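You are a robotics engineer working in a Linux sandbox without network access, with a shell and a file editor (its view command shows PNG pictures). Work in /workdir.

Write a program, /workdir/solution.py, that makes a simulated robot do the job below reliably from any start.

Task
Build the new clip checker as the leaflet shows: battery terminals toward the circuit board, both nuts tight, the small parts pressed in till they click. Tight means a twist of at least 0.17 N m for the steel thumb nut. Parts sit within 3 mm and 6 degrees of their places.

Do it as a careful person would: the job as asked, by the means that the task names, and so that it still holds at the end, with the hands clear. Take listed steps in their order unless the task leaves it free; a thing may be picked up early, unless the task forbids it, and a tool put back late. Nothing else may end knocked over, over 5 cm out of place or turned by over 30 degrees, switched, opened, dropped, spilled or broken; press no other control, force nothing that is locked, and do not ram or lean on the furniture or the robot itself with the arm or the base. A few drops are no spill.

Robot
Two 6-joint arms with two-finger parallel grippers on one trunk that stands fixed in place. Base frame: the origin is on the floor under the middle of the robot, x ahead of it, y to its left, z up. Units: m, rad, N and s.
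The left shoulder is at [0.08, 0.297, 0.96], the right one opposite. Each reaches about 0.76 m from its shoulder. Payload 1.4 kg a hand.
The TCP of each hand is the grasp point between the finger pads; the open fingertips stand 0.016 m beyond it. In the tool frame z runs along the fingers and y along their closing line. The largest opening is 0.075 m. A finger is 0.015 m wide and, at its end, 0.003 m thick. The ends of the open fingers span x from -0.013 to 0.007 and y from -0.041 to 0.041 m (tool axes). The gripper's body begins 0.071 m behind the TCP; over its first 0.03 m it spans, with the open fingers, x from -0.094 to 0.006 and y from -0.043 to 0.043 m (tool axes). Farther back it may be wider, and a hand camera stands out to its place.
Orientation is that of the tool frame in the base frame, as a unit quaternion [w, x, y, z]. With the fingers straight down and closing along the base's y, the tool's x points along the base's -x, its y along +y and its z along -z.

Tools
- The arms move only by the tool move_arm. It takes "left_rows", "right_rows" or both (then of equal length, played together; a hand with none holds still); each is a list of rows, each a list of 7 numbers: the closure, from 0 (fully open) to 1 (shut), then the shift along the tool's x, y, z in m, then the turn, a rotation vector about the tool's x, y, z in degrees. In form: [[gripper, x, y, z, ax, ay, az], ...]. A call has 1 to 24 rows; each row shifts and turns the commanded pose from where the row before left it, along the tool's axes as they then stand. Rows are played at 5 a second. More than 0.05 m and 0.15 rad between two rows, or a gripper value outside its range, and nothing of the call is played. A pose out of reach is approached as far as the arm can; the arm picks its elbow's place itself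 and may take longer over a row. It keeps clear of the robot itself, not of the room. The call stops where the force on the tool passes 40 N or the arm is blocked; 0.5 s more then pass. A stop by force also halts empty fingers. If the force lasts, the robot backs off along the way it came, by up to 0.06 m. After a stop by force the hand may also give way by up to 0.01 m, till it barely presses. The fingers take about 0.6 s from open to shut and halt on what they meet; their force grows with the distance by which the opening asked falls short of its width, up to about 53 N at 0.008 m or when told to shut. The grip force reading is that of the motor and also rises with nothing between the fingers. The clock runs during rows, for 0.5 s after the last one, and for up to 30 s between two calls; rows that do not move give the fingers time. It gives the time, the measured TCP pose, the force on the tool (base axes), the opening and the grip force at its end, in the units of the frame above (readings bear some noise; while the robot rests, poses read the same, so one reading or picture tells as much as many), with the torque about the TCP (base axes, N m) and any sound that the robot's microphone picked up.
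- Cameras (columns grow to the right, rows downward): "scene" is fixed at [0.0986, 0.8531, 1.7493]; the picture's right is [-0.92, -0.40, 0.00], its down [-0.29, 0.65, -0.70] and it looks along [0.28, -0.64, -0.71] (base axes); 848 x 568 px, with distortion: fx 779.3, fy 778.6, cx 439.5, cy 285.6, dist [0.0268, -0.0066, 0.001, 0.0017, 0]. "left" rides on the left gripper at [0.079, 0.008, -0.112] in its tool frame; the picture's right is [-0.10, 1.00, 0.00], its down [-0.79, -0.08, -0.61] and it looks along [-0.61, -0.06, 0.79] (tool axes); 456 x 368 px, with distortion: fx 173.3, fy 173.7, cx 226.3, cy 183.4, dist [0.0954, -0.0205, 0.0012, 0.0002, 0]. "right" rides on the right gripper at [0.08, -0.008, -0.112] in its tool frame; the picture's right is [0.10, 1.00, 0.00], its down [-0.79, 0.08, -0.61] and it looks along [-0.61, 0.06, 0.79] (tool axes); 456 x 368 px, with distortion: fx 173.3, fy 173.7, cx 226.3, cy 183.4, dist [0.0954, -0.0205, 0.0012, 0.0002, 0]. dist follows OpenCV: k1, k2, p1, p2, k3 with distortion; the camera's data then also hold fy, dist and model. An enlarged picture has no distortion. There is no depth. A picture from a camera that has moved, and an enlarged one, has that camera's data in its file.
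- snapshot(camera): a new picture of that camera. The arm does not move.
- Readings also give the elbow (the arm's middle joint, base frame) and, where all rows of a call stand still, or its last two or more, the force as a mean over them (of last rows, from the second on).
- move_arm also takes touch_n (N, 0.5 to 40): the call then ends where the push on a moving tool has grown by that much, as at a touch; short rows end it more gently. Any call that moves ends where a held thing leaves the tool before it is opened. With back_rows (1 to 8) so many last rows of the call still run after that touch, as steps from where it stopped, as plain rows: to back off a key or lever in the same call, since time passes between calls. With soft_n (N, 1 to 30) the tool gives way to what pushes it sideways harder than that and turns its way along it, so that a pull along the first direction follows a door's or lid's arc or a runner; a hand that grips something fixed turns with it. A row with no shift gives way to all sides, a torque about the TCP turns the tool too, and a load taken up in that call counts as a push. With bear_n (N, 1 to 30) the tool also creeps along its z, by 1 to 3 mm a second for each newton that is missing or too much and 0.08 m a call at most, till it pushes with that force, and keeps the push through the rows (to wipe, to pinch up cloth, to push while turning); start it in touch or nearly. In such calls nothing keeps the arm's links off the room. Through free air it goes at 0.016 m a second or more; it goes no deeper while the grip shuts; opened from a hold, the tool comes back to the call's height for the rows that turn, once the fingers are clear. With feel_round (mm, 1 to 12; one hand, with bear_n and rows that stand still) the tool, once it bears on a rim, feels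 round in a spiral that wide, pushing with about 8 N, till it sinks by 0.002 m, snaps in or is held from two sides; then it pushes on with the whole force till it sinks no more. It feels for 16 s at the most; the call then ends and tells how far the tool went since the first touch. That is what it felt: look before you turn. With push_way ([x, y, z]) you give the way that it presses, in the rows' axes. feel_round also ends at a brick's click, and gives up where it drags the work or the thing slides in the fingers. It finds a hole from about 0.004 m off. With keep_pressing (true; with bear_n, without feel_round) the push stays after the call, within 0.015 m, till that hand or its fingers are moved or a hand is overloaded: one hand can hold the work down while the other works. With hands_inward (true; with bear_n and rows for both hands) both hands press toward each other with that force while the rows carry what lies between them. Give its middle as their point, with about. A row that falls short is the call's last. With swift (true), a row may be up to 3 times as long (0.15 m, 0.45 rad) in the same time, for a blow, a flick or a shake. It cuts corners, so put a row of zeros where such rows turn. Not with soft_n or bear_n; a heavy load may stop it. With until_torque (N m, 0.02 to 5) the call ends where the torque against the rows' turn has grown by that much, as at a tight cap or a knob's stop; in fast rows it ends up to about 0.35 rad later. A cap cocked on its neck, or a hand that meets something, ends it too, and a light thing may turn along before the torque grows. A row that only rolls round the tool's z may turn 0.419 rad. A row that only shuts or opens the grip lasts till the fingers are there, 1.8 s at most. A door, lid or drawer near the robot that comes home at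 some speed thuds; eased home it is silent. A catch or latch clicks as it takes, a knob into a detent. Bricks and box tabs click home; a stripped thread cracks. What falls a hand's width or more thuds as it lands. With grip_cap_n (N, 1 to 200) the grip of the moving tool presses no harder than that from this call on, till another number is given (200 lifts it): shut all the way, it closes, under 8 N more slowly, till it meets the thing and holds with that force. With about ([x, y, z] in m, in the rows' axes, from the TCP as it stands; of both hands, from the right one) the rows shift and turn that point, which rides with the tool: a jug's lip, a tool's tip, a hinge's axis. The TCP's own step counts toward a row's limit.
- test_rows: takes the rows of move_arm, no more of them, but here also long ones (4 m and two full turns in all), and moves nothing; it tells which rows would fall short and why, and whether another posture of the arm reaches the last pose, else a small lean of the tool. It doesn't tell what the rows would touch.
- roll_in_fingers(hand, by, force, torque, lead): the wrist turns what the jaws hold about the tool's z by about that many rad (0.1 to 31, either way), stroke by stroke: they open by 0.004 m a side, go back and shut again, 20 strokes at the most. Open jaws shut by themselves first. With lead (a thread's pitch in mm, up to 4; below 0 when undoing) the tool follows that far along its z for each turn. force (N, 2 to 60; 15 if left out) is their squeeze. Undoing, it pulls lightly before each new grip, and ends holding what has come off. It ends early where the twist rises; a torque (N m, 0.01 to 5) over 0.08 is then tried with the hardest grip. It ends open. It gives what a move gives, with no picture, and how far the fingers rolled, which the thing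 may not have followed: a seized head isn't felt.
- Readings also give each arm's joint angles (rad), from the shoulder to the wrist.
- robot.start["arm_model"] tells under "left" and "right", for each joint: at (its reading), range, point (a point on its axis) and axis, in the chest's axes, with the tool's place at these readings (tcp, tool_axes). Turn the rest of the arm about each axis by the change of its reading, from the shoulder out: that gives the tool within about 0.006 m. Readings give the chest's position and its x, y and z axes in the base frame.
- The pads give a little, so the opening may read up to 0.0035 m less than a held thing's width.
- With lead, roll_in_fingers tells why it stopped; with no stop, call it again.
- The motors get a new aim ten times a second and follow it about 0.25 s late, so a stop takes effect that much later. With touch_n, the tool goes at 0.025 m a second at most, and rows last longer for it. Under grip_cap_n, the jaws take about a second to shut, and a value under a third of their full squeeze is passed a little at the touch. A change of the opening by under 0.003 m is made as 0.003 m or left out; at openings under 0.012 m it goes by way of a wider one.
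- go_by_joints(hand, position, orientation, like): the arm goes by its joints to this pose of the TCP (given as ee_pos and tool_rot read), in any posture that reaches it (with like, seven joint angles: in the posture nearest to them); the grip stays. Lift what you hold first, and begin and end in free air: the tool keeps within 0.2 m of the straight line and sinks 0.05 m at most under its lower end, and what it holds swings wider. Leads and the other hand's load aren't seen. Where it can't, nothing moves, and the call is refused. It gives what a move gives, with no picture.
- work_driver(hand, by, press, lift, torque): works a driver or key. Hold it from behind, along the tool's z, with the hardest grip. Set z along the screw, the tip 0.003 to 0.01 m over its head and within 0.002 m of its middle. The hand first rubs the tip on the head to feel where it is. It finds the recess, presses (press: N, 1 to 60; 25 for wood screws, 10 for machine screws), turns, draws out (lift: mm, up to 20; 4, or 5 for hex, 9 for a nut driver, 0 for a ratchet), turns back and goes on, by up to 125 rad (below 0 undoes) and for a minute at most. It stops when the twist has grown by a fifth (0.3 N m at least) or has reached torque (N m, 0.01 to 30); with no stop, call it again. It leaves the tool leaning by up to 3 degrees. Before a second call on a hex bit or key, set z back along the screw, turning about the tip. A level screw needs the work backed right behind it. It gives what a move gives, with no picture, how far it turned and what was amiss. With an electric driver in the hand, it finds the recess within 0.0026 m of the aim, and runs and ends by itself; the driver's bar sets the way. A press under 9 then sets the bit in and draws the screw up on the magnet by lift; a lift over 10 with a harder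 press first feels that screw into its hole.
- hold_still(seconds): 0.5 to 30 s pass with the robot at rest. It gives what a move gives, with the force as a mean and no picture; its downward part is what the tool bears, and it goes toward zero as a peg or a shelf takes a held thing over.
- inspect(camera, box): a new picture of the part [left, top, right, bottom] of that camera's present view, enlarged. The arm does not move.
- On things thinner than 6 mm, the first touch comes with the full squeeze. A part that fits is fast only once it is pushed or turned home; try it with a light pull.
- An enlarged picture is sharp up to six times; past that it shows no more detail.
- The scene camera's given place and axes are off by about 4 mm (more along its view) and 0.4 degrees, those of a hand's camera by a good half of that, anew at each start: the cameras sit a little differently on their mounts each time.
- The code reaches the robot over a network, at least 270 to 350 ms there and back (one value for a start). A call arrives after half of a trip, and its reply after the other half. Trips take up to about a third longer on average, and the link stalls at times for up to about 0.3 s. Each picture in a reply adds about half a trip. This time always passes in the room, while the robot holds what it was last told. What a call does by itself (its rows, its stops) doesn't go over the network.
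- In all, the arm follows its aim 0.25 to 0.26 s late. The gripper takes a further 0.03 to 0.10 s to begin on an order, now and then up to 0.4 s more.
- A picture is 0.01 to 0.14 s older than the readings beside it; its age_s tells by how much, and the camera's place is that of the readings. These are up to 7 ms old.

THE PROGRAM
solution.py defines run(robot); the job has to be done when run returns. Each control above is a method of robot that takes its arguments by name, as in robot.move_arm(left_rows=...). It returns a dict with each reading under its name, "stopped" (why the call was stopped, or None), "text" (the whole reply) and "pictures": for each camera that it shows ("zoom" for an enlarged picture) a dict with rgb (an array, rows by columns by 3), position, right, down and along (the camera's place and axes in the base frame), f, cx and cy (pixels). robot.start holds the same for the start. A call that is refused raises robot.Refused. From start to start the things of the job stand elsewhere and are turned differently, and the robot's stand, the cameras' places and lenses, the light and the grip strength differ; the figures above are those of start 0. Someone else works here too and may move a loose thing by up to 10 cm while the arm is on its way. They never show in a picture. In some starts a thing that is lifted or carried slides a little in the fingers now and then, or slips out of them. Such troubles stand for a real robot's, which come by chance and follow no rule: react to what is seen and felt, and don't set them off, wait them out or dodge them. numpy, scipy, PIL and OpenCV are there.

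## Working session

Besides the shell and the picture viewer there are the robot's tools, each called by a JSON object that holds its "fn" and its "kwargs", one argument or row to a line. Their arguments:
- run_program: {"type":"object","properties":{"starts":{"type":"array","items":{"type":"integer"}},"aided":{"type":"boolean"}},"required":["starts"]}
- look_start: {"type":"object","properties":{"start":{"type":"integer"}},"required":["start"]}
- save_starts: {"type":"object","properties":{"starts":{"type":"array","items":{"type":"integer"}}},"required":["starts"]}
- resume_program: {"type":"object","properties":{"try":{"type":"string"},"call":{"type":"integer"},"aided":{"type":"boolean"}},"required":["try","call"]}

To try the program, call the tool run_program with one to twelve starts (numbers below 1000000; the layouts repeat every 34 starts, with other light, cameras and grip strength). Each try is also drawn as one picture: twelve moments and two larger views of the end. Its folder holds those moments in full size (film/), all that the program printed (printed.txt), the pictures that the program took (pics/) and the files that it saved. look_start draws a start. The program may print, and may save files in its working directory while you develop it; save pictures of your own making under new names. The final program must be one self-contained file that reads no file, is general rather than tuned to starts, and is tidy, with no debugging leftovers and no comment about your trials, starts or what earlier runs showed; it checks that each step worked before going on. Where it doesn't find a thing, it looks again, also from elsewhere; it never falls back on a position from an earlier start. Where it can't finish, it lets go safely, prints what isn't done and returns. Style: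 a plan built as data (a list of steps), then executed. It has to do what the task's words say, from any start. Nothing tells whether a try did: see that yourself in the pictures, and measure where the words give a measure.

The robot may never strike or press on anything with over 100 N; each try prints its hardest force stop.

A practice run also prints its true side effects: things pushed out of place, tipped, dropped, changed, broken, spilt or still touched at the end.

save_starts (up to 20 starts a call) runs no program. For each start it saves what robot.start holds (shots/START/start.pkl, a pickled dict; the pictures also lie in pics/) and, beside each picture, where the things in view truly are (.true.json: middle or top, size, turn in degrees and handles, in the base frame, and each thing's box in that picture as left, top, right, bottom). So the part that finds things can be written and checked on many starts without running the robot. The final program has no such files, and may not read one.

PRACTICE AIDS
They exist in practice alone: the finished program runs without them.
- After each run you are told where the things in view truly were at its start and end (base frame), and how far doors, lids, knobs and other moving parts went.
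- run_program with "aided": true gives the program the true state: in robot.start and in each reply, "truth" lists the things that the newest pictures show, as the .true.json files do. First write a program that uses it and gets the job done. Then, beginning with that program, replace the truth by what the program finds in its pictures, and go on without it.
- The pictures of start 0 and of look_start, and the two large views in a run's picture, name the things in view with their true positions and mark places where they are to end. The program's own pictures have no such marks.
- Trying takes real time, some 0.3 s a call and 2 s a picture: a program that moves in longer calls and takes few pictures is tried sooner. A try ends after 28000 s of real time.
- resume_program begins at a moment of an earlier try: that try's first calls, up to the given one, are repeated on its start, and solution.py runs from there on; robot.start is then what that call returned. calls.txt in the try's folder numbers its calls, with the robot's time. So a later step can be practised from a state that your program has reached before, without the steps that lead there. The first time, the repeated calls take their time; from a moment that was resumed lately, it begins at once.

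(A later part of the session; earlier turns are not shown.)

{"fn": "run_program", "kwargs": {
  "starts": [13,17,8,6,19,12]
}}

```text
start 13: the program ran to its end; ended at 3292 s after 1623 calls; force stops 0; side effects: none; picture: runs/032_start13/film.png
truly, at the start (base frame, m): ballast block middle [0.256, 0.064, 0.758], turned 23.0 degrees; block battery middle [0.227, -0.079, 0.758], turned -18.0 degrees; circuit board middle [0.447, -0.058, 0.759], turned -90.0 degrees; checker panel middle [0.506, 0.269, 0.757], turned -26.0 degrees; plug-in relay middle [0.534, -0.013, 0.747], turned -6.0 degrees; buzzer middle [0.191, -0.031, 0.748], turned -124.0 degrees; test nest middle [0.301, 0.008, 0.761], turned -45.0 degrees; rocker unit middle [0.285, 0.247, 0.759], turned -144.0 degrees; test key top middle [0.549, 0.148, 0.748], turned -169.0 degrees; orange lamp lens middle [0.308, 0.072, 0.757], turned -160.0 degrees; green lamp lens middle [0.222, 0.162, 0.757], turned 151.0 degrees; red lamp lens middle [0.306, 0.141, 0.757], turned -98.0 degrees; steel thumb nut middle [0.244, 0.222, 0.757], turned 176.0 degrees; steel thumb nut middle [0.313, 0.188, 0.757], turned -116.0 degrees; assembly board middle [0.362, 0.08, 0.751], turned -90.0 degrees; orange t-shirt middle [0.361, 0.451, 0.77], its own corners (two of the hem, then the upper outer ends) [[0.307, 0.433, 0.741], [0.319, 0.496, 0.741], [0.348, 0.547, 0.741], [0.407, 0.429, 0.745]], the middle of its top edge [0.35, 0.504, 0.771], 21% lying open
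truly, at the end (base frame, m): ballast block middle [0.432, 0.115, 0.762], turned -90.0 degrees; circuit board middle [0.407, 0.05, 0.769], turned -90.0 degrees; checker panel middle [0.407, 0.081, 0.795], turned -90.0 degrees; plug-in relay middle [0.428, 0.036, 0.771], turned 90.0 degrees; test nest middle [0.301, 0.008, 0.761], turned -45.0 degrees; rocker unit middle [0.285, 0.247, 0.759], turned -144.0 degrees; test key top middle [0.41, -0.088, 0.758], turned -93.0 degrees; orange lamp lens middle [0.308, 0.072, 0.757], turned -160.0 degrees; green lamp lens middle [0.222, 0.162, 0.757], turned 151.0 degrees; red lamp lens middle [0.306, 0.142, 0.757], turned -98.0 degrees; steel thumb nut middle [0.419, 0.011, 0.799], turned -102.0 degrees; steel thumb nut middle [0.419, 0.151, 0.799], turned 129.0 degrees; orange t-shirt middle [0.361, 0.451, 0.77], its own corners (two of the hem, then the upper outer ends) [[0.307, 0.433, 0.741], [0.319, 0.496, 0.741], [0.348, 0.547, 0.741], [0.407, 0.429, 0.745]], the middle of its top edge [0.35, 0.504, 0.771], 21% lying open; sample box lid flap middle [0.352, 0.641, 0.741], turned to 0.0 degrees (shut 90.0, open 0.0); sample box lid middle [0.352, 0.736, 0.741], turned to 0.0 degrees (shut 90.0, open 0.0); folded blue t-shirt middle [0.347, -0.299, 0.77], turned -89.0 degrees
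truly, parts that move: sample box lid flap turns from 90 (shut) to 0 (open) degrees: 0 at the start, 0 to 0 on the way, 0 at the end; sample box lid turns from 90 (shut) to 0 (open) degrees: 0 at the start, 0 to 0 on the way, 0 at the end
battery: the fingers do not get round the battery
failed

start 17: the program ran to its end; ended at 5550 s after 2807 calls; force stops 3, the hardest at 40 N; side effects: none; picture: runs/032_start17/film.png
truly, at the start (base frame, m): ballast block middle [0.306, -0.05, 0.757], turned 71.0 degrees; block battery middle [0.484, -0.163, 0.758], turned 179.0 degrees; circuit board middle [0.547, -0.108, 0.759], turned -90.0 degrees; checker panel middle [0.519, 0.228, 0.757], turned 174.0 degrees; plug-in relay middle [0.286, 0.003, 0.747], turned -168.0 degrees; buzzer middle [0.365, -0.083, 0.758], turned 63.0 degrees; test nest middle [0.318, 0.291, 0.758], turned -66.0 degrees; rocker unit middle [0.456, -0.097, 0.759], turned 163.0 degrees; test key top middle [0.364, 0.309, 0.749], turned -170.0 degrees; orange lamp lens middle [0.53, -0.182, 0.757], turned 32.0 degrees; green lamp lens middle [0.414, 0.22, 0.757], turned -80.0 degrees; red lamp lens middle [0.344, -0.161, 0.757], turned 45.0 degrees; steel thumb nut middle [0.417, 0.023, 0.757], turned 150.0 degrees; steel thumb nut middle [0.421, -0.03, 0.757], turned 171.0 degrees; folded blue t-shirt middle [0.447, -0.349, 0.77], turned -89.0 degrees; orange t-shirt middle [0.461, 0.401, 0.77], its own corners (two of the hem, then the upper outer ends) [[0.407, 0.383, 0.741], [0.419, 0.446, 0.741], [0.448, 0.497, 0.741], [0.507, 0.379, 0.745]], the middle of its top edge [0.45, 0.454, 0.771], 21% lying open
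truly, at the end (base frame, m): ballast block middle [0.532, 0.064, 0.762], turned 90.0 degrees; block battery middle [0.48, 0.064, 0.762], turned -90.0 degrees; circuit board middle [0.507, -0.001, 0.769], turned -90.0 degrees; checker panel middle [0.507, 0.029, 0.795], turned -90.0 degrees; plug-in relay middle [0.528, -0.015, 0.771], turned -90.0 degrees; buzzer middle [0.493, -0.015, 0.77], turned -136.0 degrees; test nest middle [0.317, 0.299, 0.756], turned -81.0 degrees; rocker unit middle [0.456, -0.097, 0.759], turned 163.0 degrees; test key top middle [0.464, 0.011, 0.8], turned -126.0 degrees; orange lamp lens middle [0.531, -0.181, 0.757], turned 32.0 degrees; green lamp lens middle [0.414, 0.22, 0.757], turned -80.0 degrees; red lamp lens middle [0.345, -0.161, 0.757], turned 45.0 degrees; steel thumb nut middle [0.519, 0.1, 0.799], turned 21.0 degrees; steel thumb nut middle [0.519, -0.04, 0.799], turned 166.0 degrees; sample box right lid wing middle [0.352, 0.683, 0.741], turned to 0.0 degrees (shut 90.0, open 0.0); sample box lid flap middle [0.452, 0.591, 0.741], turned to 0.0 degrees (shut 90.0, open 0.0)
truly, parts that move: sample box right lid wing turns from 90 (shut) to 0 (open) degrees: 0 at the start, 0 to 0 on the way, 0 at the end; sample box lid flap turns from 90 (shut) to 0 (open) degrees: 0 at the start, 0 to 0 on the way, 0 at the end
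buzzer: the buzzer is not where it was
buzzer: the buzzer has moved
buzzer: the fingers do not get round the buzzer
buzzer: the fingers do not get round the buzzer
relay: the relay has moved
panel: the panel does not go into its place
panel: the case does not show where it was
failed

start 8: the program ran to its end; ended at 3214 s after 1653 calls; force stops 0; side effects: none; picture: runs/032_start8/film.png
truly, at the start (base frame, m): ballast block middle [0.245, 0.074, 0.754], turned -4.0 degrees; block battery middle [0.303, 0.143, 0.758], turned 65.0 degrees; circuit board middle [0.497, -0.008, 0.759], turned -90.0 degrees; checker panel middle [0.45, 0.336, 0.757], turned 0.0 degrees; plug-in relay middle [0.356, 0.001, 0.759], turned 149.0 degrees; buzzer middle [0.589, -0.124, 0.748], turned -95.0 degrees; test nest middle [0.544, 0.113, 0.761], turned 92.0 degrees; rocker unit middle [0.349, 0.145, 0.759], turned -90.0 degrees; test key top middle [0.247, 0.027, 0.748], turned -76.0 degrees; orange lamp lens middle [0.285, -0.047, 0.757], turned 92.0 degrees; green lamp lens middle [0.586, 0.054, 0.747], turned -51.0 degrees; red lamp lens middle [0.243, -0.061, 0.747], turned -105.0 degrees; steel thumb nut middle [0.265, 0.245, 0.757], turned -105.0 degrees; steel thumb nut middle [0.29, 0.417, 0.747], turned 24.0 degrees; orange t-shirt middle [0.41, 0.501, 0.77], its own corners (two of the hem, then the upper outer ends) [[0.357, 0.483, 0.741], [0.369, 0.546, 0.741], [0.398, 0.598, 0.741], [0.456, 0.48, 0.745]], the middle of its top edge [0.4, 0.554, 0.771], 21% lying open; assembly board middle [0.412, 0.13, 0.751], turned -90.0 degrees
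truly, at the end (base frame, m): ballast block middle [0.483, 0.165, 0.762], turned -90.0 degrees; block battery middle [0.431, 0.165, 0.762], turned -90.0 degrees; circuit board middle [0.457, 0.1, 0.769], turned -90.0 degrees; checker panel middle [0.458, 0.13, 0.795], turned -91.0 degrees; plug-in relay middle [0.478, 0.086, 0.771], turned -89.0 degrees; buzzer middle [0.443, 0.086, 0.77], turned -114.0 degrees; test nest middle [0.476, 0.155, 0.804], turned 89.0 degrees; rocker unit middle [0.421, 0.166, 0.801], turned 89.0 degrees; test key top middle [0.414, 0.112, 0.801], turned 11.0 degrees; orange lamp lens middle [0.497, 0.108, 0.801], turned -5.0 degrees; green lamp lens middle [0.469, 0.108, 0.801], turned 124.0 degrees; red lamp lens middle [0.441, 0.108, 0.801], turned -89.0 degrees; steel thumb nut middle [0.47, 0.2, 0.799], turned 168.0 degrees; steel thumb nut middle [0.47, 0.06, 0.799], turned -68.0 degrees; orange t-shirt middle [0.41, 0.501, 0.77], its own corners (two of the hem, then the upper outer ends) [[0.357, 0.483, 0.741], [0.369, 0.546, 0.741], [0.398, 0.598, 0.741], [0.456, 0.48, 0.745]], the middle of its top edge [0.4, 0.554, 0.771], 21% lying open; sample box lid flap middle [0.402, 0.691, 0.741], turned to 0.0 degrees (shut 90.0, open 0.0)
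truly, parts that move: sample box lid flap turns from 90 (shut) to 0 (open) degrees: 0 at the start, 0 to 0 on the way, 0 at the end
orange lens: there is no room to put the orange lens down

start 6: the program ran to its end; ended at 3793 s after 1951 calls; force stops 0; side effects: none; picture: runs/032_start6/film.png
truly, at the start (base frame, m): ballast block middle [0.669, 0.106, 0.756], turned 137.0 degrees; block battery middle [0.463, -0.118, 0.758], turned -62.0 degrees; circuit board middle [0.683, -0.007, 0.757], turned 109.0 degrees; checker panel middle [0.587, 0.278, 0.757], turned 163.0 degrees; plug-in relay middle [0.597, -0.153, 0.759], turned -167.0 degrees; buzzer middle [0.342, -0.172, 0.748], turned -12.0 degrees; test nest middle [0.463, 0.037, 0.761], turned -151.0 degrees; rocker unit middle [0.548, -0.138, 0.759], turned -95.0 degrees; test key top middle [0.378, 0.06, 0.758], turned -18.0 degrees; orange lamp lens middle [0.34, 0.051, 0.747], turned 139.0 degrees; green lamp lens middle [0.379, 0.295, 0.757], turned 158.0 degrees; red lamp lens middle [0.382, -0.029, 0.757], turned 75.0 degrees; steel thumb nut middle [0.394, 0.342, 0.751], turned 7.0 degrees; steel thumb nut middle [0.455, 0.085, 0.757], turned 19.0 degrees; folded blue t-shirt middle [0.497, -0.299, 0.77], turned -89.0 degrees; folded green t-shirt middle [0.503, -0.293, 0.75], turned -91.0 degrees
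truly, at the end (base frame, m): ballast block middle [0.582, 0.114, 0.762], turned -90.0 degrees; block battery middle [0.531, 0.114, 0.762], turned -90.0 degrees; checker panel middle [0.558, 0.08, 0.795], turned -90.0 degrees; plug-in relay middle [0.579, 0.036, 0.771], turned -89.0 degrees; buzzer middle [0.544, 0.036, 0.77], turned -93.0 degrees; test nest middle [0.577, 0.105, 0.804], turned 90.0 degrees; rocker unit middle [0.522, 0.115, 0.801], turned -90.0 degrees; test key top middle [0.515, 0.061, 0.801], turned 147.0 degrees; orange lamp lens middle [0.598, 0.057, 0.801], turned -147.0 degrees; green lamp lens middle [0.57, 0.058, 0.801], turned -60.0 degrees; red lamp lens middle [0.542, 0.058, 0.801], turned -72.0 degrees; steel thumb nut middle [0.57, 0.01, 0.799], turned -49.0 degrees; steel thumb nut middle [0.57, 0.15, 0.799], turned 28.0 degrees; sample box right lid wing middle [0.402, 0.734, 0.741], turned to 0.0 degrees (shut 90.0, open 0.0); orange t-shirt middle [0.51, 0.451, 0.77], its own corners (two of the hem, then the upper outer ends) [[0.457, 0.433, 0.741], [0.469, 0.496, 0.741], [0.498, 0.548, 0.741], [0.556, 0.43, 0.745]], the middle of its top edge [0.5, 0.504, 0.771], 21% lying open; sample box lid flap middle [0.502, 0.641, 0.741], turned to 0.0 degrees (shut 90.0, open 0.0)
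truly, parts that move: sample box right lid wing turns from 90 (shut) to 0 (open) degrees: 0 at the start, 0 to 0 on the way, 0 at the end; sample box lid flap turns from 90 (shut) to 0 (open) degrees: 0 at the start, 0 to 0 on the way, 0 at the end
nut: the fingers miss the nut

start 19: the program ran to its end; ended at 4038 s after 1937 calls; force stops 0; side effects: none; picture: runs/032_start19/film.png
truly, at the start (base frame, m): ballast block middle [0.623, -0.013, 0.755], turned 38.0 degrees; block battery middle [0.635, -0.165, 0.753], turned 41.0 degrees; circuit board middle [0.438, -0.161, 0.759], turned -100.0 degrees; checker panel middle [0.539, 0.212, 0.757], turned 168.0 degrees; plug-in relay middle [0.402, 0.049, 0.759], turned 74.0 degrees; buzzer middle [0.317, -0.125, 0.758], turned 6.0 degrees; test nest middle [0.359, 0.044, 0.761], turned -113.0 degrees; rocker unit middle [0.288, 0.112, 0.747], turned 39.0 degrees; test key top middle [0.541, -0.091, 0.758], turned 9.0 degrees; orange lamp lens middle [0.315, 0.02, 0.757], turned -24.0 degrees; green lamp lens middle [0.627, -0.11, 0.747], turned -168.0 degrees; red lamp lens middle [0.364, -0.149, 0.757], turned 146.0 degrees; steel thumb nut middle [0.296, 0.201, 0.749], turned 136.0 degrees; steel thumb nut middle [0.398, 0.158, 0.757], turned -76.0 degrees; folded blue t-shirt middle [0.447, -0.349, 0.77], turned -89.0 degrees; folded green t-shirt middle [0.453, -0.344, 0.75], turned -91.0 degrees
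truly, at the end (base frame, m): ballast block middle [0.534, 0.063, 0.762], turned 91.0 degrees; block battery middle [0.482, 0.063, 0.762], turned -90.0 degrees; circuit board middle [0.509, -0.002, 0.769], turned -90.0 degrees; checker panel middle [0.509, 0.029, 0.795], turned -90.0 degrees; plug-in relay middle [0.53, -0.016, 0.771], turned -90.0 degrees; buzzer middle [0.495, -0.016, 0.77], turned -152.0 degrees; test nest middle [0.527, 0.054, 0.804], turned -90.0 degrees; rocker unit middle [0.472, 0.064, 0.801], turned -90.0 degrees; test key top middle [0.466, 0.01, 0.801], turned 178.0 degrees; orange lamp lens middle [0.549, 0.007, 0.801], turned -133.0 degrees; green lamp lens middle [0.521, 0.007, 0.801], turned 2.0 degrees; red lamp lens middle [0.493, 0.007, 0.801], turned 69.0 degrees; steel thumb nut middle [0.521, -0.041, 0.799], turned -51.0 degrees; steel thumb nut middle [0.521, 0.099, 0.799], turned -81.0 degrees; sample box lid flap middle [0.452, 0.591, 0.741], turned to 0.0 degrees (shut 90.0, open 0.0); sample box lid middle [0.452, 0.686, 0.741], turned to 0.0 degrees (shut 90.0, open 0.0)
truly, parts that move: sample box lid flap turns from 90 (shut) to 0 (open) degrees: 0 at the start, 0 to 0 on the way, 0 at the end; sample box lid turns from 90 (shut) to 0 (open) degrees: 0 at the start, 0 to 0 on the way, 0 at the end
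ballast: the left arm was stopped: it gave way

start 12: the program ran to its end; ended at 1715 s after 792 calls; force stops 0; side effects: none; picture: runs/032_start12/film.png
truly, at the start (base frame, m): ballast block middle [0.627, -0.033, 0.755], turned -151.0 degrees; block battery middle [0.6, -0.278, 0.758], turned -120.0 degrees; circuit board middle [0.307, -0.28, 0.759], turned -93.0 degrees; checker panel middle [0.576, 0.136, 0.757], turned -163.0 degrees; plug-in relay middle [0.371, 0.008, 0.759], turned -169.0 degrees; buzzer middle [0.322, -0.21, 0.758], turned -155.0 degrees; test nest middle [0.367, 0.052, 0.761], turned -111.0 degrees; rocker unit middle [0.483, -0.218, 0.759], turned -34.0 degrees; test key top middle [0.366, -0.152, 0.758], turned -139.0 degrees; orange lamp lens middle [0.466, -0.298, 0.757], turned 127.0 degrees; green lamp lens middle [0.523, -0.302, 0.757], turned 130.0 degrees; red lamp lens middle [0.593, -0.143, 0.757], turned 161.0 degrees; steel thumb nut middle [0.323, -0.1, 0.757], turned -12.0 degrees; steel thumb nut middle [0.399, 0.197, 0.747], turned 26.0 degrees; assembly board middle [0.462, -0.07, 0.751], turned -90.0 degrees; orange t-shirt middle [0.46, 0.301, 0.77], its own corners (two of the hem, then the upper outer ends) [[0.407, 0.283, 0.741], [0.419, 0.346, 0.741], [0.448, 0.398, 0.741], [0.506, 0.28, 0.745]], the middle of its top edge [0.45, 0.354, 0.771], 21% lying open
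truly, at the end (base frame, m): ballast block middle [0.532, -0.035, 0.762], turned -90.0 degrees; block battery middle [0.48, -0.036, 0.762], turned -90.0 degrees; circuit board middle [0.508, -0.1, 0.769], turned -90.0 degrees; checker panel middle [0.65, -0.042, 0.754], turned -86.0 degrees; plug-in relay middle [0.529, -0.114, 0.771], turned 89.0 degrees; buzzer middle [0.494, -0.114, 0.77], turned -154.0 degrees; test nest middle [0.367, 0.052, 0.761], turned -111.0 degrees; rocker unit middle [0.483, -0.218, 0.759], turned -34.0 degrees; test key top middle [0.366, -0.152, 0.758], turned -139.0 degrees; orange lamp lens middle [0.466, -0.298, 0.757], turned 127.0 degrees; green lamp lens middle [0.523, -0.302, 0.757], turned 130.0 degrees; red lamp lens middle [0.584, -0.14, 0.757], turned -173.0 degrees; steel thumb nut middle [0.323, -0.1, 0.757], turned -12.0 degrees; steel thumb nut middle [0.399, 0.197, 0.747], turned 26.0 degrees; sample box right lid wing middle [0.352, 0.583, 0.741], turned to 0.0 degrees (shut 90.0, open 0.0); sample box right back ear middle [0.342, 0.687, 0.741], turned to 0.0 degrees (shut 90.0, open 0.0)
truly, parts that move: sample box right lid wing turns from 90 (shut) to 0 (open) degrees: 0 at the start, 0 to 0 on the way, 0 at the end; sample box right back ear turns from 90 (shut) to 0 (open) degrees: 0 at the start, 0 to 0 on the way, 0 at the end; sample box lid flap turns from 90 (shut) to 0 (open) degrees: 0 at the start, 0 to 0 on the way, 0 at the end
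panel: the case does not show where it was
panel: the panel does not show where it was put
panel: the panel is not held as planned
panel: there is no way to bring the panel to its place
panel: there is no way to bring the panel to its place
panel: there is no way to bring the panel to its place
panel: there is no way to bring the panel to its place
panel: there is no way to bring the panel to its place
panel: there is no way to bring the panel to its place
panel: there is no way to bring the panel to its place
panel: there is no way to bring the panel to its place
panel: there is no way to bring the panel to its place
panel: there is no way to bring the panel to its place
panel: there is no way to bring the panel to its place
panel: there is no way to bring the panel to its place
panel: there is no way to bring the panel to its place
panel: there is no way to bring the panel to its place
failed
```

```bash
cd /workdir; ls runs | tail -20; wc -l dev/src/*
```

```text
028_start13
028_start16
028_start17
028_start4
028_start8
029_start17
029_start4
030_start17
031_start12
031_start2
031_start3
031_start5
031_start7
031_start9
032_start12
032_start13
032_start17
032_start19
032_start6
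032_start8
    90 dev/src/a_geometry.py
   129 dev/src/b_shapes.py
   245 dev/src/c_pictures.py
   304 dev/src/d_arm.py
   221 dev/src/e_bench.py
    98 dev/src/f_moving.py
   343 dev/src/g_finding.py
   234 dev/src/h_grips.py
   120 dev/src/i_handling.py
   186 dev/src/j_building.py
    46 dev/src/k_plan.py
  2016 total
```

```bash
cd /workdir; cat dev/lg.sh; for s in 13 17 12; do echo == $s; tail -25 runs/032_start$s/log.txt | cut -c1-200; done
```

```text
#!/bin/bash
# lg.sh RUN t0 t1 : compact log between two sim times
awk -v a=$2 -v b=$3 '{t=substr($1,2)+0} t>=a && t<=b' /workdir/runs/$1/log.txt | grep -v "TEXT \['stops so far: [0-9]*\(, the hardest at [0-9]* N\)\?'\] None" | { if [ -z "$4" ]; then grep -v '    lower '; else cat; fi; } | sed -e 's/ c[0-9]*\]/]/' -e 's/ pics//' -e 's/ opening 0\.0/ o/' -e "s/'\] stopped.*//" | tr -s ' ' | cut -c1-${W:-175}
== 13
[3272s c1612]     lower [-1.24 -0.32  0.66] lag 1.7018 F [-1.6  0.4  0.5]
[3273s c1613]   TEXT ['stops so far: 1'] None
[3273s c1613]     lower [-0.7  -1.12 -0.6 ] lag 1.857 F [-1.7 -0.4  0.1]
[3274s c1614]   TEXT ['stops so far: 1'] None
[3274s c1614]     lower [-0.35 -0.82 -0.68] lag 3.4018 F [1.2 1.  2.8]
[3276s c1615]   TEXT ['stops so far: 1'] None
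[3276s c1615]     lower [-0.43 -0.69 -0.98] lag 4.618 F [0.  0.3 2.3]
[3277s c1616]   TEXT ['stops so far: 1'] None
[3277s c1616]     lower [-0.37 -0.41 -1.11] lag 5.9944 F [-0.7 -1.   3.5]
[3278s c1617]   TEXT ['stops so far: 1'] None
[3278s c1617]     lower [-0.12 -0.8  -1.16] lag 7.445 F [-1.   0.1  4.8]
[3279s c1618]   TEXT ['stops so far: 1'] None
[3281s c1619]   TEXT ['stops so far: 1'] None
[3284s c1620]   TEXT ['stops so far: 1'] None
[3284s c1621] fit235 sight key top pics [278] share 0.68 len 144 at [407.1 -79.  758.8] tilt 179.8 moved [-0.45  1.61  0.58  0.14 -0.09  0.66]
[3284s c1621] Traceback (most recent call last):
  File "solution.py", line 2053, in run
    F.carry_out(step); checkpoint(F,k+1)
    ~~~~~~~~~~~^^^^^^
  File "solution.py", line 1982, in carry_out
    raise Hopeless(f'the {step.part} does not get fixed in its place')
<run_path>.Hopeless: the key top does not get fixed in its place

[3287s c1622]   TEXT ['stops so far: 1'] None
[3292s c1623]   TEXT ['stops so far: 1'] None
== 17
[5518s c2793]     press 28 [-3.75 -1.72 -8.04] [-0.63  0.48  0.43] F [-1.8 -0.5 24.9] lag [-0.    0.16  0.08  0.03  0.08  0.  ]
[5521s c2794]   TEXT ['stops so far: 13, the hardest at 40 N'] None
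[5521s c2794]     press 32 [-3.89 -0.73 -7.95] [-0.54  0.58  0.49] F [ 3.1  1.7 26. ] lag [-0.    0.15  0.09  0.03  0.08  0.  ]
[5523s c2795]   TEXT ['stops so far: 14, the hardest at 40 N', 'stopped in row 6 (right hand): the arm was blocked (hand on something outside); the commanded pose is now the measured one'] stopped in 
[5523s c2795]     press 36 [-2.33  2.7  -0.14] [0.95 0.34 0.27] F [3.3 2.  4.2] lag [0. 0. 0. 0. 0. 0.]
[5524s c2796]   TEXT ['stops so far: 14, the hardest at 40 N'] None
[5527s c2797]   TEXT ['stops so far: 14, the hardest at 40 N'] None
[5529s c2798]   TEXT ['stops so far: 14, the hardest at 40 N'] None
[5529s c2799] fit400 case pics [452] share 0.50 len 1267 at [500.9  28.7 748. ] tilt 0.4 moved [-2.21  1.04 -1.68 -0.2   0.39  0.52]
[5532s c2800]   TEXT ['stops so far: 14, the hardest at 40 N'] None
[5537s c2802]   TEXT ['stops so far: 14, the hardest at 40 N'] None
[5539s c2803]   TEXT ['stops so far: 14, the hardest at 40 N'] None
[5541s c2804]   TEXT ['stops so far: 14, the hardest at 40 N'] None
[5541s c2805] fit401 case pics [453] share 0.57 len 1254 at [501.4  27.4 748.8] tilt 0.3 moved [-1.74 -0.28 -0.89  0.24  0.18  0.42]
[5541s c2805] fit402 measure key top pics [452, 453] share 0.56 len 128 at [459.9   9.3 799.7] tilt 0.9 off [-0.6  -0.54  0.09 -0.14  0.66  0.  ]
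[5541s c2805] Traceback (most recent call last):
  File "solution.py", line 2053, in run
    F.carry_out(step); checkpoint(F,k+1)
    ~~~~~~~~~~~^^^^^^
  File "solution.py", line 1982, in carry_out
    raise Hopeless(f'the {step.part} does not get fixed in its place')
<run_path>.Hopeless: the key top does not get fixed in its place

[5545s c2806]   TEXT ['stops so far: 14, the hardest at 40 N'] None
[5550s c2807]   TEXT ['stops so far: 14, the hardest at 40 N'] None
== 12
[1649s c784] lead panel 0.56 [654.88 -43.06 747.89]
[1662s c788] fit108 panel pics [166, 167] share 0.55 len 2529 at [654.1 -43.4 747.8] tilt 5.8 lead panel ways [892.8] rivals {}
[1662s c788] missing []
[1662s c788] TROUBLE there is no way to bring the panel to its place
[1670s c789] TROUBLE there is no way to bring the panel to its place
[1676s c790] TROUBLE there is no way to bring the panel to its place
[1676s c790] TROUBLE there is no way to bring the panel to its place
[1676s c790] TROUBLE there is no way to bring the panel to its place
[1676s c790] TROUBLE there is no way to bring the panel to its place
[1676s c790] TROUBLE there is no way to bring the panel to its place
[1676s c790] TROUBLE there is no way to bring the panel to its place
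[1676s c790] TROUBLE there is no way to bring the panel to its place
[1676s c790] TROUBLE there is no way to bring the panel to its place
[1676s c790] TROUBLE there is no way to bring the panel to its place
[1676s c790] TROUBLE there is no way to bring the panel to its place
[1676s c790] TROUBLE there is no way to bring the panel to its place
[1676s c790] TROUBLE there is no way to bring the panel to its place
[1676s c790] Traceback (most recent call last):
  File "solution.py", line 2053, in run
    F.carry_out(step); checkpoint(F,k+1)
    ~~~~~~~~~~~^^^^^^
  File "solution.py", line 1982, in carry_out
    raise Hopeless(f'the {step.part} does not get fixed in its place')
<run_path>.Hopeless: the panel does not get fixed in its place
```

```bash
cd /workdir; grep -n "STEP\|TROUBLE" runs/032_start13/log.txt | cut -c1-160 | head -60
```

```text
37:[478s c174] STEP 0 battery cpu 82.0476 real 543.1281
41:[520s c195] TROUBLE the fingers do not get round the battery
104:[726s c313] STEP 1 ballast cpu 92.858 real 931.3557
129:[802s c354] STEP 2 circuit board cpu 96.5698 real 1064.3444
161:[897s c408] STEP 3 buzzer cpu 100.8661 real 1216.5258
196:[994s c464] STEP 4 relay cpu 105.8278 real 1386.0303
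250:[1218s c566] STEP 5 panel cpu 147.4257 real 1680.7387
285:[1287s c612] STEP 6 nut cpu 153.0486 real 1833.7337
352:[1713s c797] STEP 7 nut cpu 167.325 real 2783.195
417:[2168s c1002] STEP 8 key top cpu 181.3102 real 3749.9098
```

```bash
cd /workdir; cat dev/src/j_building.py dev/src/k_plan.py
```

```text
# ---------------------------------------------------------------- Fitting the parts

# How far above its place a part rests before it is fixed in each way.
RISE = {'lay': 0.0, 'press': 1.5 * MM, 'screw': 6 * MM}
PECKS = np.array([(0, 0), (1, 0.3), (-0.7, 0.8), (-0.3, -1), (0.8, -0.9), (0, 0)]) * MM
NUT_TORQUE, PITCH = 0.24, 1 * MM


class Builder(Handler):
    """Carries out the steps of the plan."""

    def place_of(self, step):
        """The pose that a step's part is to have, in the case's frame."""
        return self.bench.seats[step.host] @ shift(*np.array(step.place) * MM - KINDS[step.part].shape.low[2] * UP)

    def sits(self, step, part, rise, slack=1.0):
        """Whether a part sits straight in its place, or above it by no more than rise."""
        goal = self.bench.case @ self.place_of(step)
        miss = offset(goal, part.kind.nearest(part.pose, goal))
        tilt = slack * (2.5 if step.fixing == 'lay' else 7) * DEG
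        height = rise + slack * max(1.4, 0.18 * step.depth) * MM
        return norm(miss[:2]) < 2.7 * MM and miss[2] < height and norm(miss[3:]) < tilt

    def sight_case_past(self, part, grip, T, radius):
        """The case's pose as seen while the part hovers over the pose T, or beside it if it hides the case."""
        arm = grip.arm
        self.hover(part, grip, T)
        case = self.sight_case(arm, T[:3, 3], radius, None)
        for aside in (0.06, -0.06):
            there = shift(*unit((T @ grip.seat)[:3, 1] * (1, 1, 0)) * aside) @ T
            if case is None and arm.leeway(shift(z=HOVER) @ there @ grip.seat) > 0.03:
                self.hover(part, grip, there)
                case = self.sight_case(arm, T[:3, 3], radius, None)
                self.hover(part, grip, T)
        if case is None:
            raise Trouble('the case does not show where it was')
        return case

    def insert(self, step, part, grip, T):
        """Lowers the held part to the pose T, anew if it lands on a rim. Gives the tool's pose there."""
        arm, seat, reach = grip.arm, inv(self.bench.case) @ T, 0.04 + 0.7 * part.kind.shape.radius
        case, depth, highest = self.sight_case_past(part, grip, T, reach), step.depth * MM - RISE[step.fixing], 0
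        for k, aside in enumerate(PECKS):
            arm.glide(shift(z=depth + 7 * MM) @ case @ seat @ grip.seat, 5 * MM)
            self.sight_held(part, grip)
            case = self.sight_case(arm, T[:3, 3], reach, case)
            tool, foot = case @ seat @ grip.seat, move(inv(grip.seat), part.kind.shape.low[2] * UP)
            arm.settle(shift(*aside, depth + 4.5 * MM) @ tool, 0.8 * MM, foot)
            height = arm.lower(shift(*aside) @ tool, 3 * MM, foot)
            trace('  lowered', height * 1e3, 'miss', arm.miss(tool, foot) * 1e3)  # dev
            if height < max((2.6 + 0.3 * k) * MM, highest - depth + 1 * MM):
                return tool
            highest = max(highest, height)
        raise Trouble(f'the {part.name} does not go into its place')

    @staticmethod
    def press(arm, tool, point, most):
        """Pushes down harder and harder, till something snaps or the tool slides off."""
        start = arm.miss(tool, point)[2]
        for force in range(8, most + 1, 4):
            if arm.snapped or start - arm.miss(tool, point)[2] > (5 + 0.35 * force) * MM:
                break
            with suppress(Trouble):
                arm.bear(force, tool, point)
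            trace('    press', force, arm.miss(tool, point) * 1e3, offset(tool, arm.pose)[3:] / DEG, 'F', arm.force, 'lag', arm.ordered - arm.joints)  # dev

    def bring(self, step, part):
        """Takes a part to its place, or to where it can be gripped better. Tells whether it snapped in."""
        goal = shift(z=RISE[step.fixing]) @ self.bench.case @ self.place_of(step)
        doubtful = step.fixing != 'lay' and self.bench.over_case(part.pose[:3, 3])
        route = Route(self.arms, self.bench, part, goal, (4, 8) if step.depth < 4 else (3,), 50 * doubtful)
        grip = route.take()
        arm = grip.arm
        trace('ROUTE', part.name, arm.name, 'cost', route.cost, route.parts, 'direct', route.direct, 'lean', np.arccos(min(-grip.origin[2, 2], 1)) / DEG, 'opening', grip.opening, 'tip', move(grip.seat, FINGERTIP * UP) * 1e3)  # dev
        arm.sounds = []
        try:
            self.pick(part, grip)
            T, final, opening = route.give(grip)
            trace('  give', final, T[:3, 3] * 1e3, 'tilt', np.arccos(min(abs(T[2, 2]), 1)) / DEG, 'lean', np.arccos(-(T @ grip.seat)[2, 2]) / DEG, 'opening', opening, 'q', arm.joints_for(T @ grip.seat))  # dev
            if not final:
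                self.put_aside(part, grip, T, opening)
                if doubtful:
                    part.lose()
                return False
            tool = self.insert(step, part, grip, T)
            foot = move(inv(grip.seat), part.kind.shape.low[2] * UP)
            if step.fixing == 'press':
                arm.shut(200)
                self.press(arm, tool, foot, 20 if wrist_lever(arm, tool, foot) < 0.06 else 0)
            self.let_go(part, grip, opening)
        except Trouble:
            self.give_up_grip(part, grip)
            raise
        if step.fixing == 'press' and arm.snapped:
            return True
        self.measure(part, goal)
        return False

    def push_home(self, step, part):
        """Presses a part that stands in its socket with the fingertips. Tells whether it snapped in."""
        shape = part.kind.shape
        top, opening = part.pose[:3, 3] + (shape.high[2] - 0.5 * MM) * UP, 0.45 * min(part.kind.grip[:2]) * MM
        arm, tool, point = pushing_pose(self.arms, self.bench.relief(part), top, opening, part.failed)
        part.failed.append((arm, tool))
        self.travel(arm, arm.joints_for(raised(tool, 20 * MM)))
        arm.open_to(opening + 2 * MM)
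        tool = self.sight_case(arm, top, 0.05, self.bench.case) @ inv(self.bench.case) @ tool
        arm.sounds = []
        with suppress(Trouble):
            arm.glide(raised(tool, 6 * MM), 5 * MM)
            arm.settle(raised(tool, 6 * MM), 1 * MM, point)
            if arm.lower(tool, 5 * MM, point) > -5 * MM:
                self.press(arm, tool, point, 36)
            arm.bear(0, arm.pose, point)
        self.back_off(arm)
        if not arm.snapped:
            self.measure(part, part.pose)
        return arm.snapped

    def screw_down(self, step, part):
        """Turns a nut that sits on its stud, stroke by stroke. Tells whether it is down and tight."""
        goal = self.bench.case @ self.place_of(step)
        arm, seats = longest_stroke(self.arms, self.bench.relief(part), goal)
        turns, opening, stops = (len(seats) - 1) * STROKE_STEP / 360, NUT_WIDTH + 11 * MM, 0
        T = part.pose = shift(z=part.pose[2, 3] - goal[2, 3]) @ goal
        trace('STROKE', arm.name, turns * 360, 'lean', np.arccos(-seats[0][2, 2]) / DEG)  # dev
        self.travel(arm, arm.joints_for(raised(T @ seats[0])))
        arm.open_to(opening)
        T = pose(goal[:3, :3], self.sight_part(arm, part, T)[:3, 3])
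        arm.glide(raised(T @ seats[0], 16 * MM))
        arm.settle(raised(T @ seats[0], 16 * MM), 1.5 * MM)
        arm.glide(T @ seats[0], 4 * MM)
        for _ in range(int(7 / turns) + 4):
            arm.settle(T @ seats[0], 1.5 * MM, tries=3)
            arm.shut(200)
            if abs(arm.opening - NUT_WIDTH + 2 * MM) > 3 * MM:
                raise Trouble('the fingers miss the nut')
            path = arm.joints_for(shift(z=np.linspace(0, -turns * PITCH - 1 * MM, len(seats))) @ T @ seats)
            stops = stops + 1 if arm.twist(path[1:], NUT_TORQUE) else 0
            trace('  stroke', stops, 'miss', offset(T @ seats[-1], arm.pose) / deviation(1, 1), 'F', arm.force, 'M', arm.moment)  # dev
            arm.open_to(opening)
            if stops == 2:
                break
            arm.sweep(np.r_[[arm.ordered], path[np.argmin(norm(path - arm.joints, axis=1))::-1]])
            T = shift(z=-turns * PITCH * (not stops)) @ T
            T = shift(*(self.sight_part(arm, part, T) - T)[:3, 3] / 3) @ T
        arm.glide(raised(arm.pose))
        self.measure(part, shift(z=min(T[2, 3] - goal[2, 3], RISE['screw']) * (stops < 2)) @ goal)
        return stops == 2 and self.sits(step, part, 1 * MM)

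    def choose(self, step):
        """The loose part for a step: one that is known to lie near its place, if there is a choice."""
        goal = self.bench.case @ self.place_of(step)
        return min((part for part in self.bench.parts if part.name == step.part),
                   key=lambda part: np.inf if part.pose is None else norm((part.pose - goal)[:3, 3]))

    def carry_out(self, step):
        """Works on a step from whatever the cameras show, till its part is fixed in its place."""
        part, done, slack, tries = self.choose(step), False, 1.0, 0
        for _ in range(18):
            try:
                if part.pose is None:
                    self.find_again(part)
                if tries > 2 or not self.sits(step, part, RISE[step.fixing] * 1.3, slack):
                    slack, tries = min(slack + 0.35 * self.bench.over_case(part.pose[:3, 3]), 2), 0
                    done = self.bring(step, part)
                elif step.fixing == 'press':
                    tries += 1
                    done = self.push_home(step, part)
                else:
                    done = step.fixing == 'lay' or self.screw_down(step, part)
            except Trouble as trouble:
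                print(f'{step.part}: {trouble}')
                trace('TROUBLE', trouble)  # dev
                self.back_off(self.active)
            if done:
                self.bench.build_in(part, self.place_of(step))
                return
        raise Hopeless(f'the {step.part} does not get fixed in its place')

    def withdraw(self):
        """Takes the hands clear of the work."""
        if self.active is not None:
            with suppress(Trouble, Hopeless):
                self.back_off(self.active)
                self.activate(None)
# ---------------------------------------------------------------- The plan

@dataclass(frozen=True)
class Step:
    """Brings a part to a place on its host (mm: x, y and the height of its foot) and fixes it there in some way.

    depth is how far the part goes down after its foot has reached the rim or the pegs that guide it.
    """
    part: str
    host: str
    place: tuple
    depth: float
    fixing: str


PLAN = [
    Step('battery', 'case', (-34, -26, 4), 3, 'lay'),
    Step('ballast', 'case', (-35, 26, 4), 3, 'lay'),
    Step('circuit board', 'case', (31, 0, 10), 9, 'lay'),
    Step('buzzer', 'circuit board', (14, -14.1, 2), 5, 'press'),
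    Step('relay', 'circuit board', (14, 21, 2), 5, 'press'),
    Step('panel', 'case', (0, 0, 38), 16, 'lay'),
    Step('nut', 'case', (-70, 12, 41.7), 12.3, 'screw'),
    Step('nut', 'case', (70, 12, 41.7), 12.3, 'screw'),
    Step('key top', 'panel', (19, -43, 3.5), 5, 'press'),
    Step('rocker', 'panel', (-35, -37, 3.5), 5, 'press'),
    Step('nest', 'panel', (-25, 18, 3.5), 11, 'press'),
    Step('red lens', 'panel', (22, -16, 3.5), 5, 'press'),
    Step('green lens', 'panel', (22, 12, 3.5), 5, 'press'),
    Step('orange lens', 'panel', (22, 40, 3.5), 5, 'press'),
]


def run(robot):
    builder, to_do = Builder(robot, Bench([Part(step.part) for step in PLAN])), list(PLAN)
    try:
        builder.get_bearings()
        builder.survey()
        while to_do:
            builder.carry_out(to_do[0])
            to_do.pop(0)
        print('The clip checker is built.')
    except (Trouble, Hopeless) as reason:
        print(f'Stopped, because {reason}. Not fitted: {", ".join(step.part for step in to_do)}.')
    finally:
        builder.withdraw()
```

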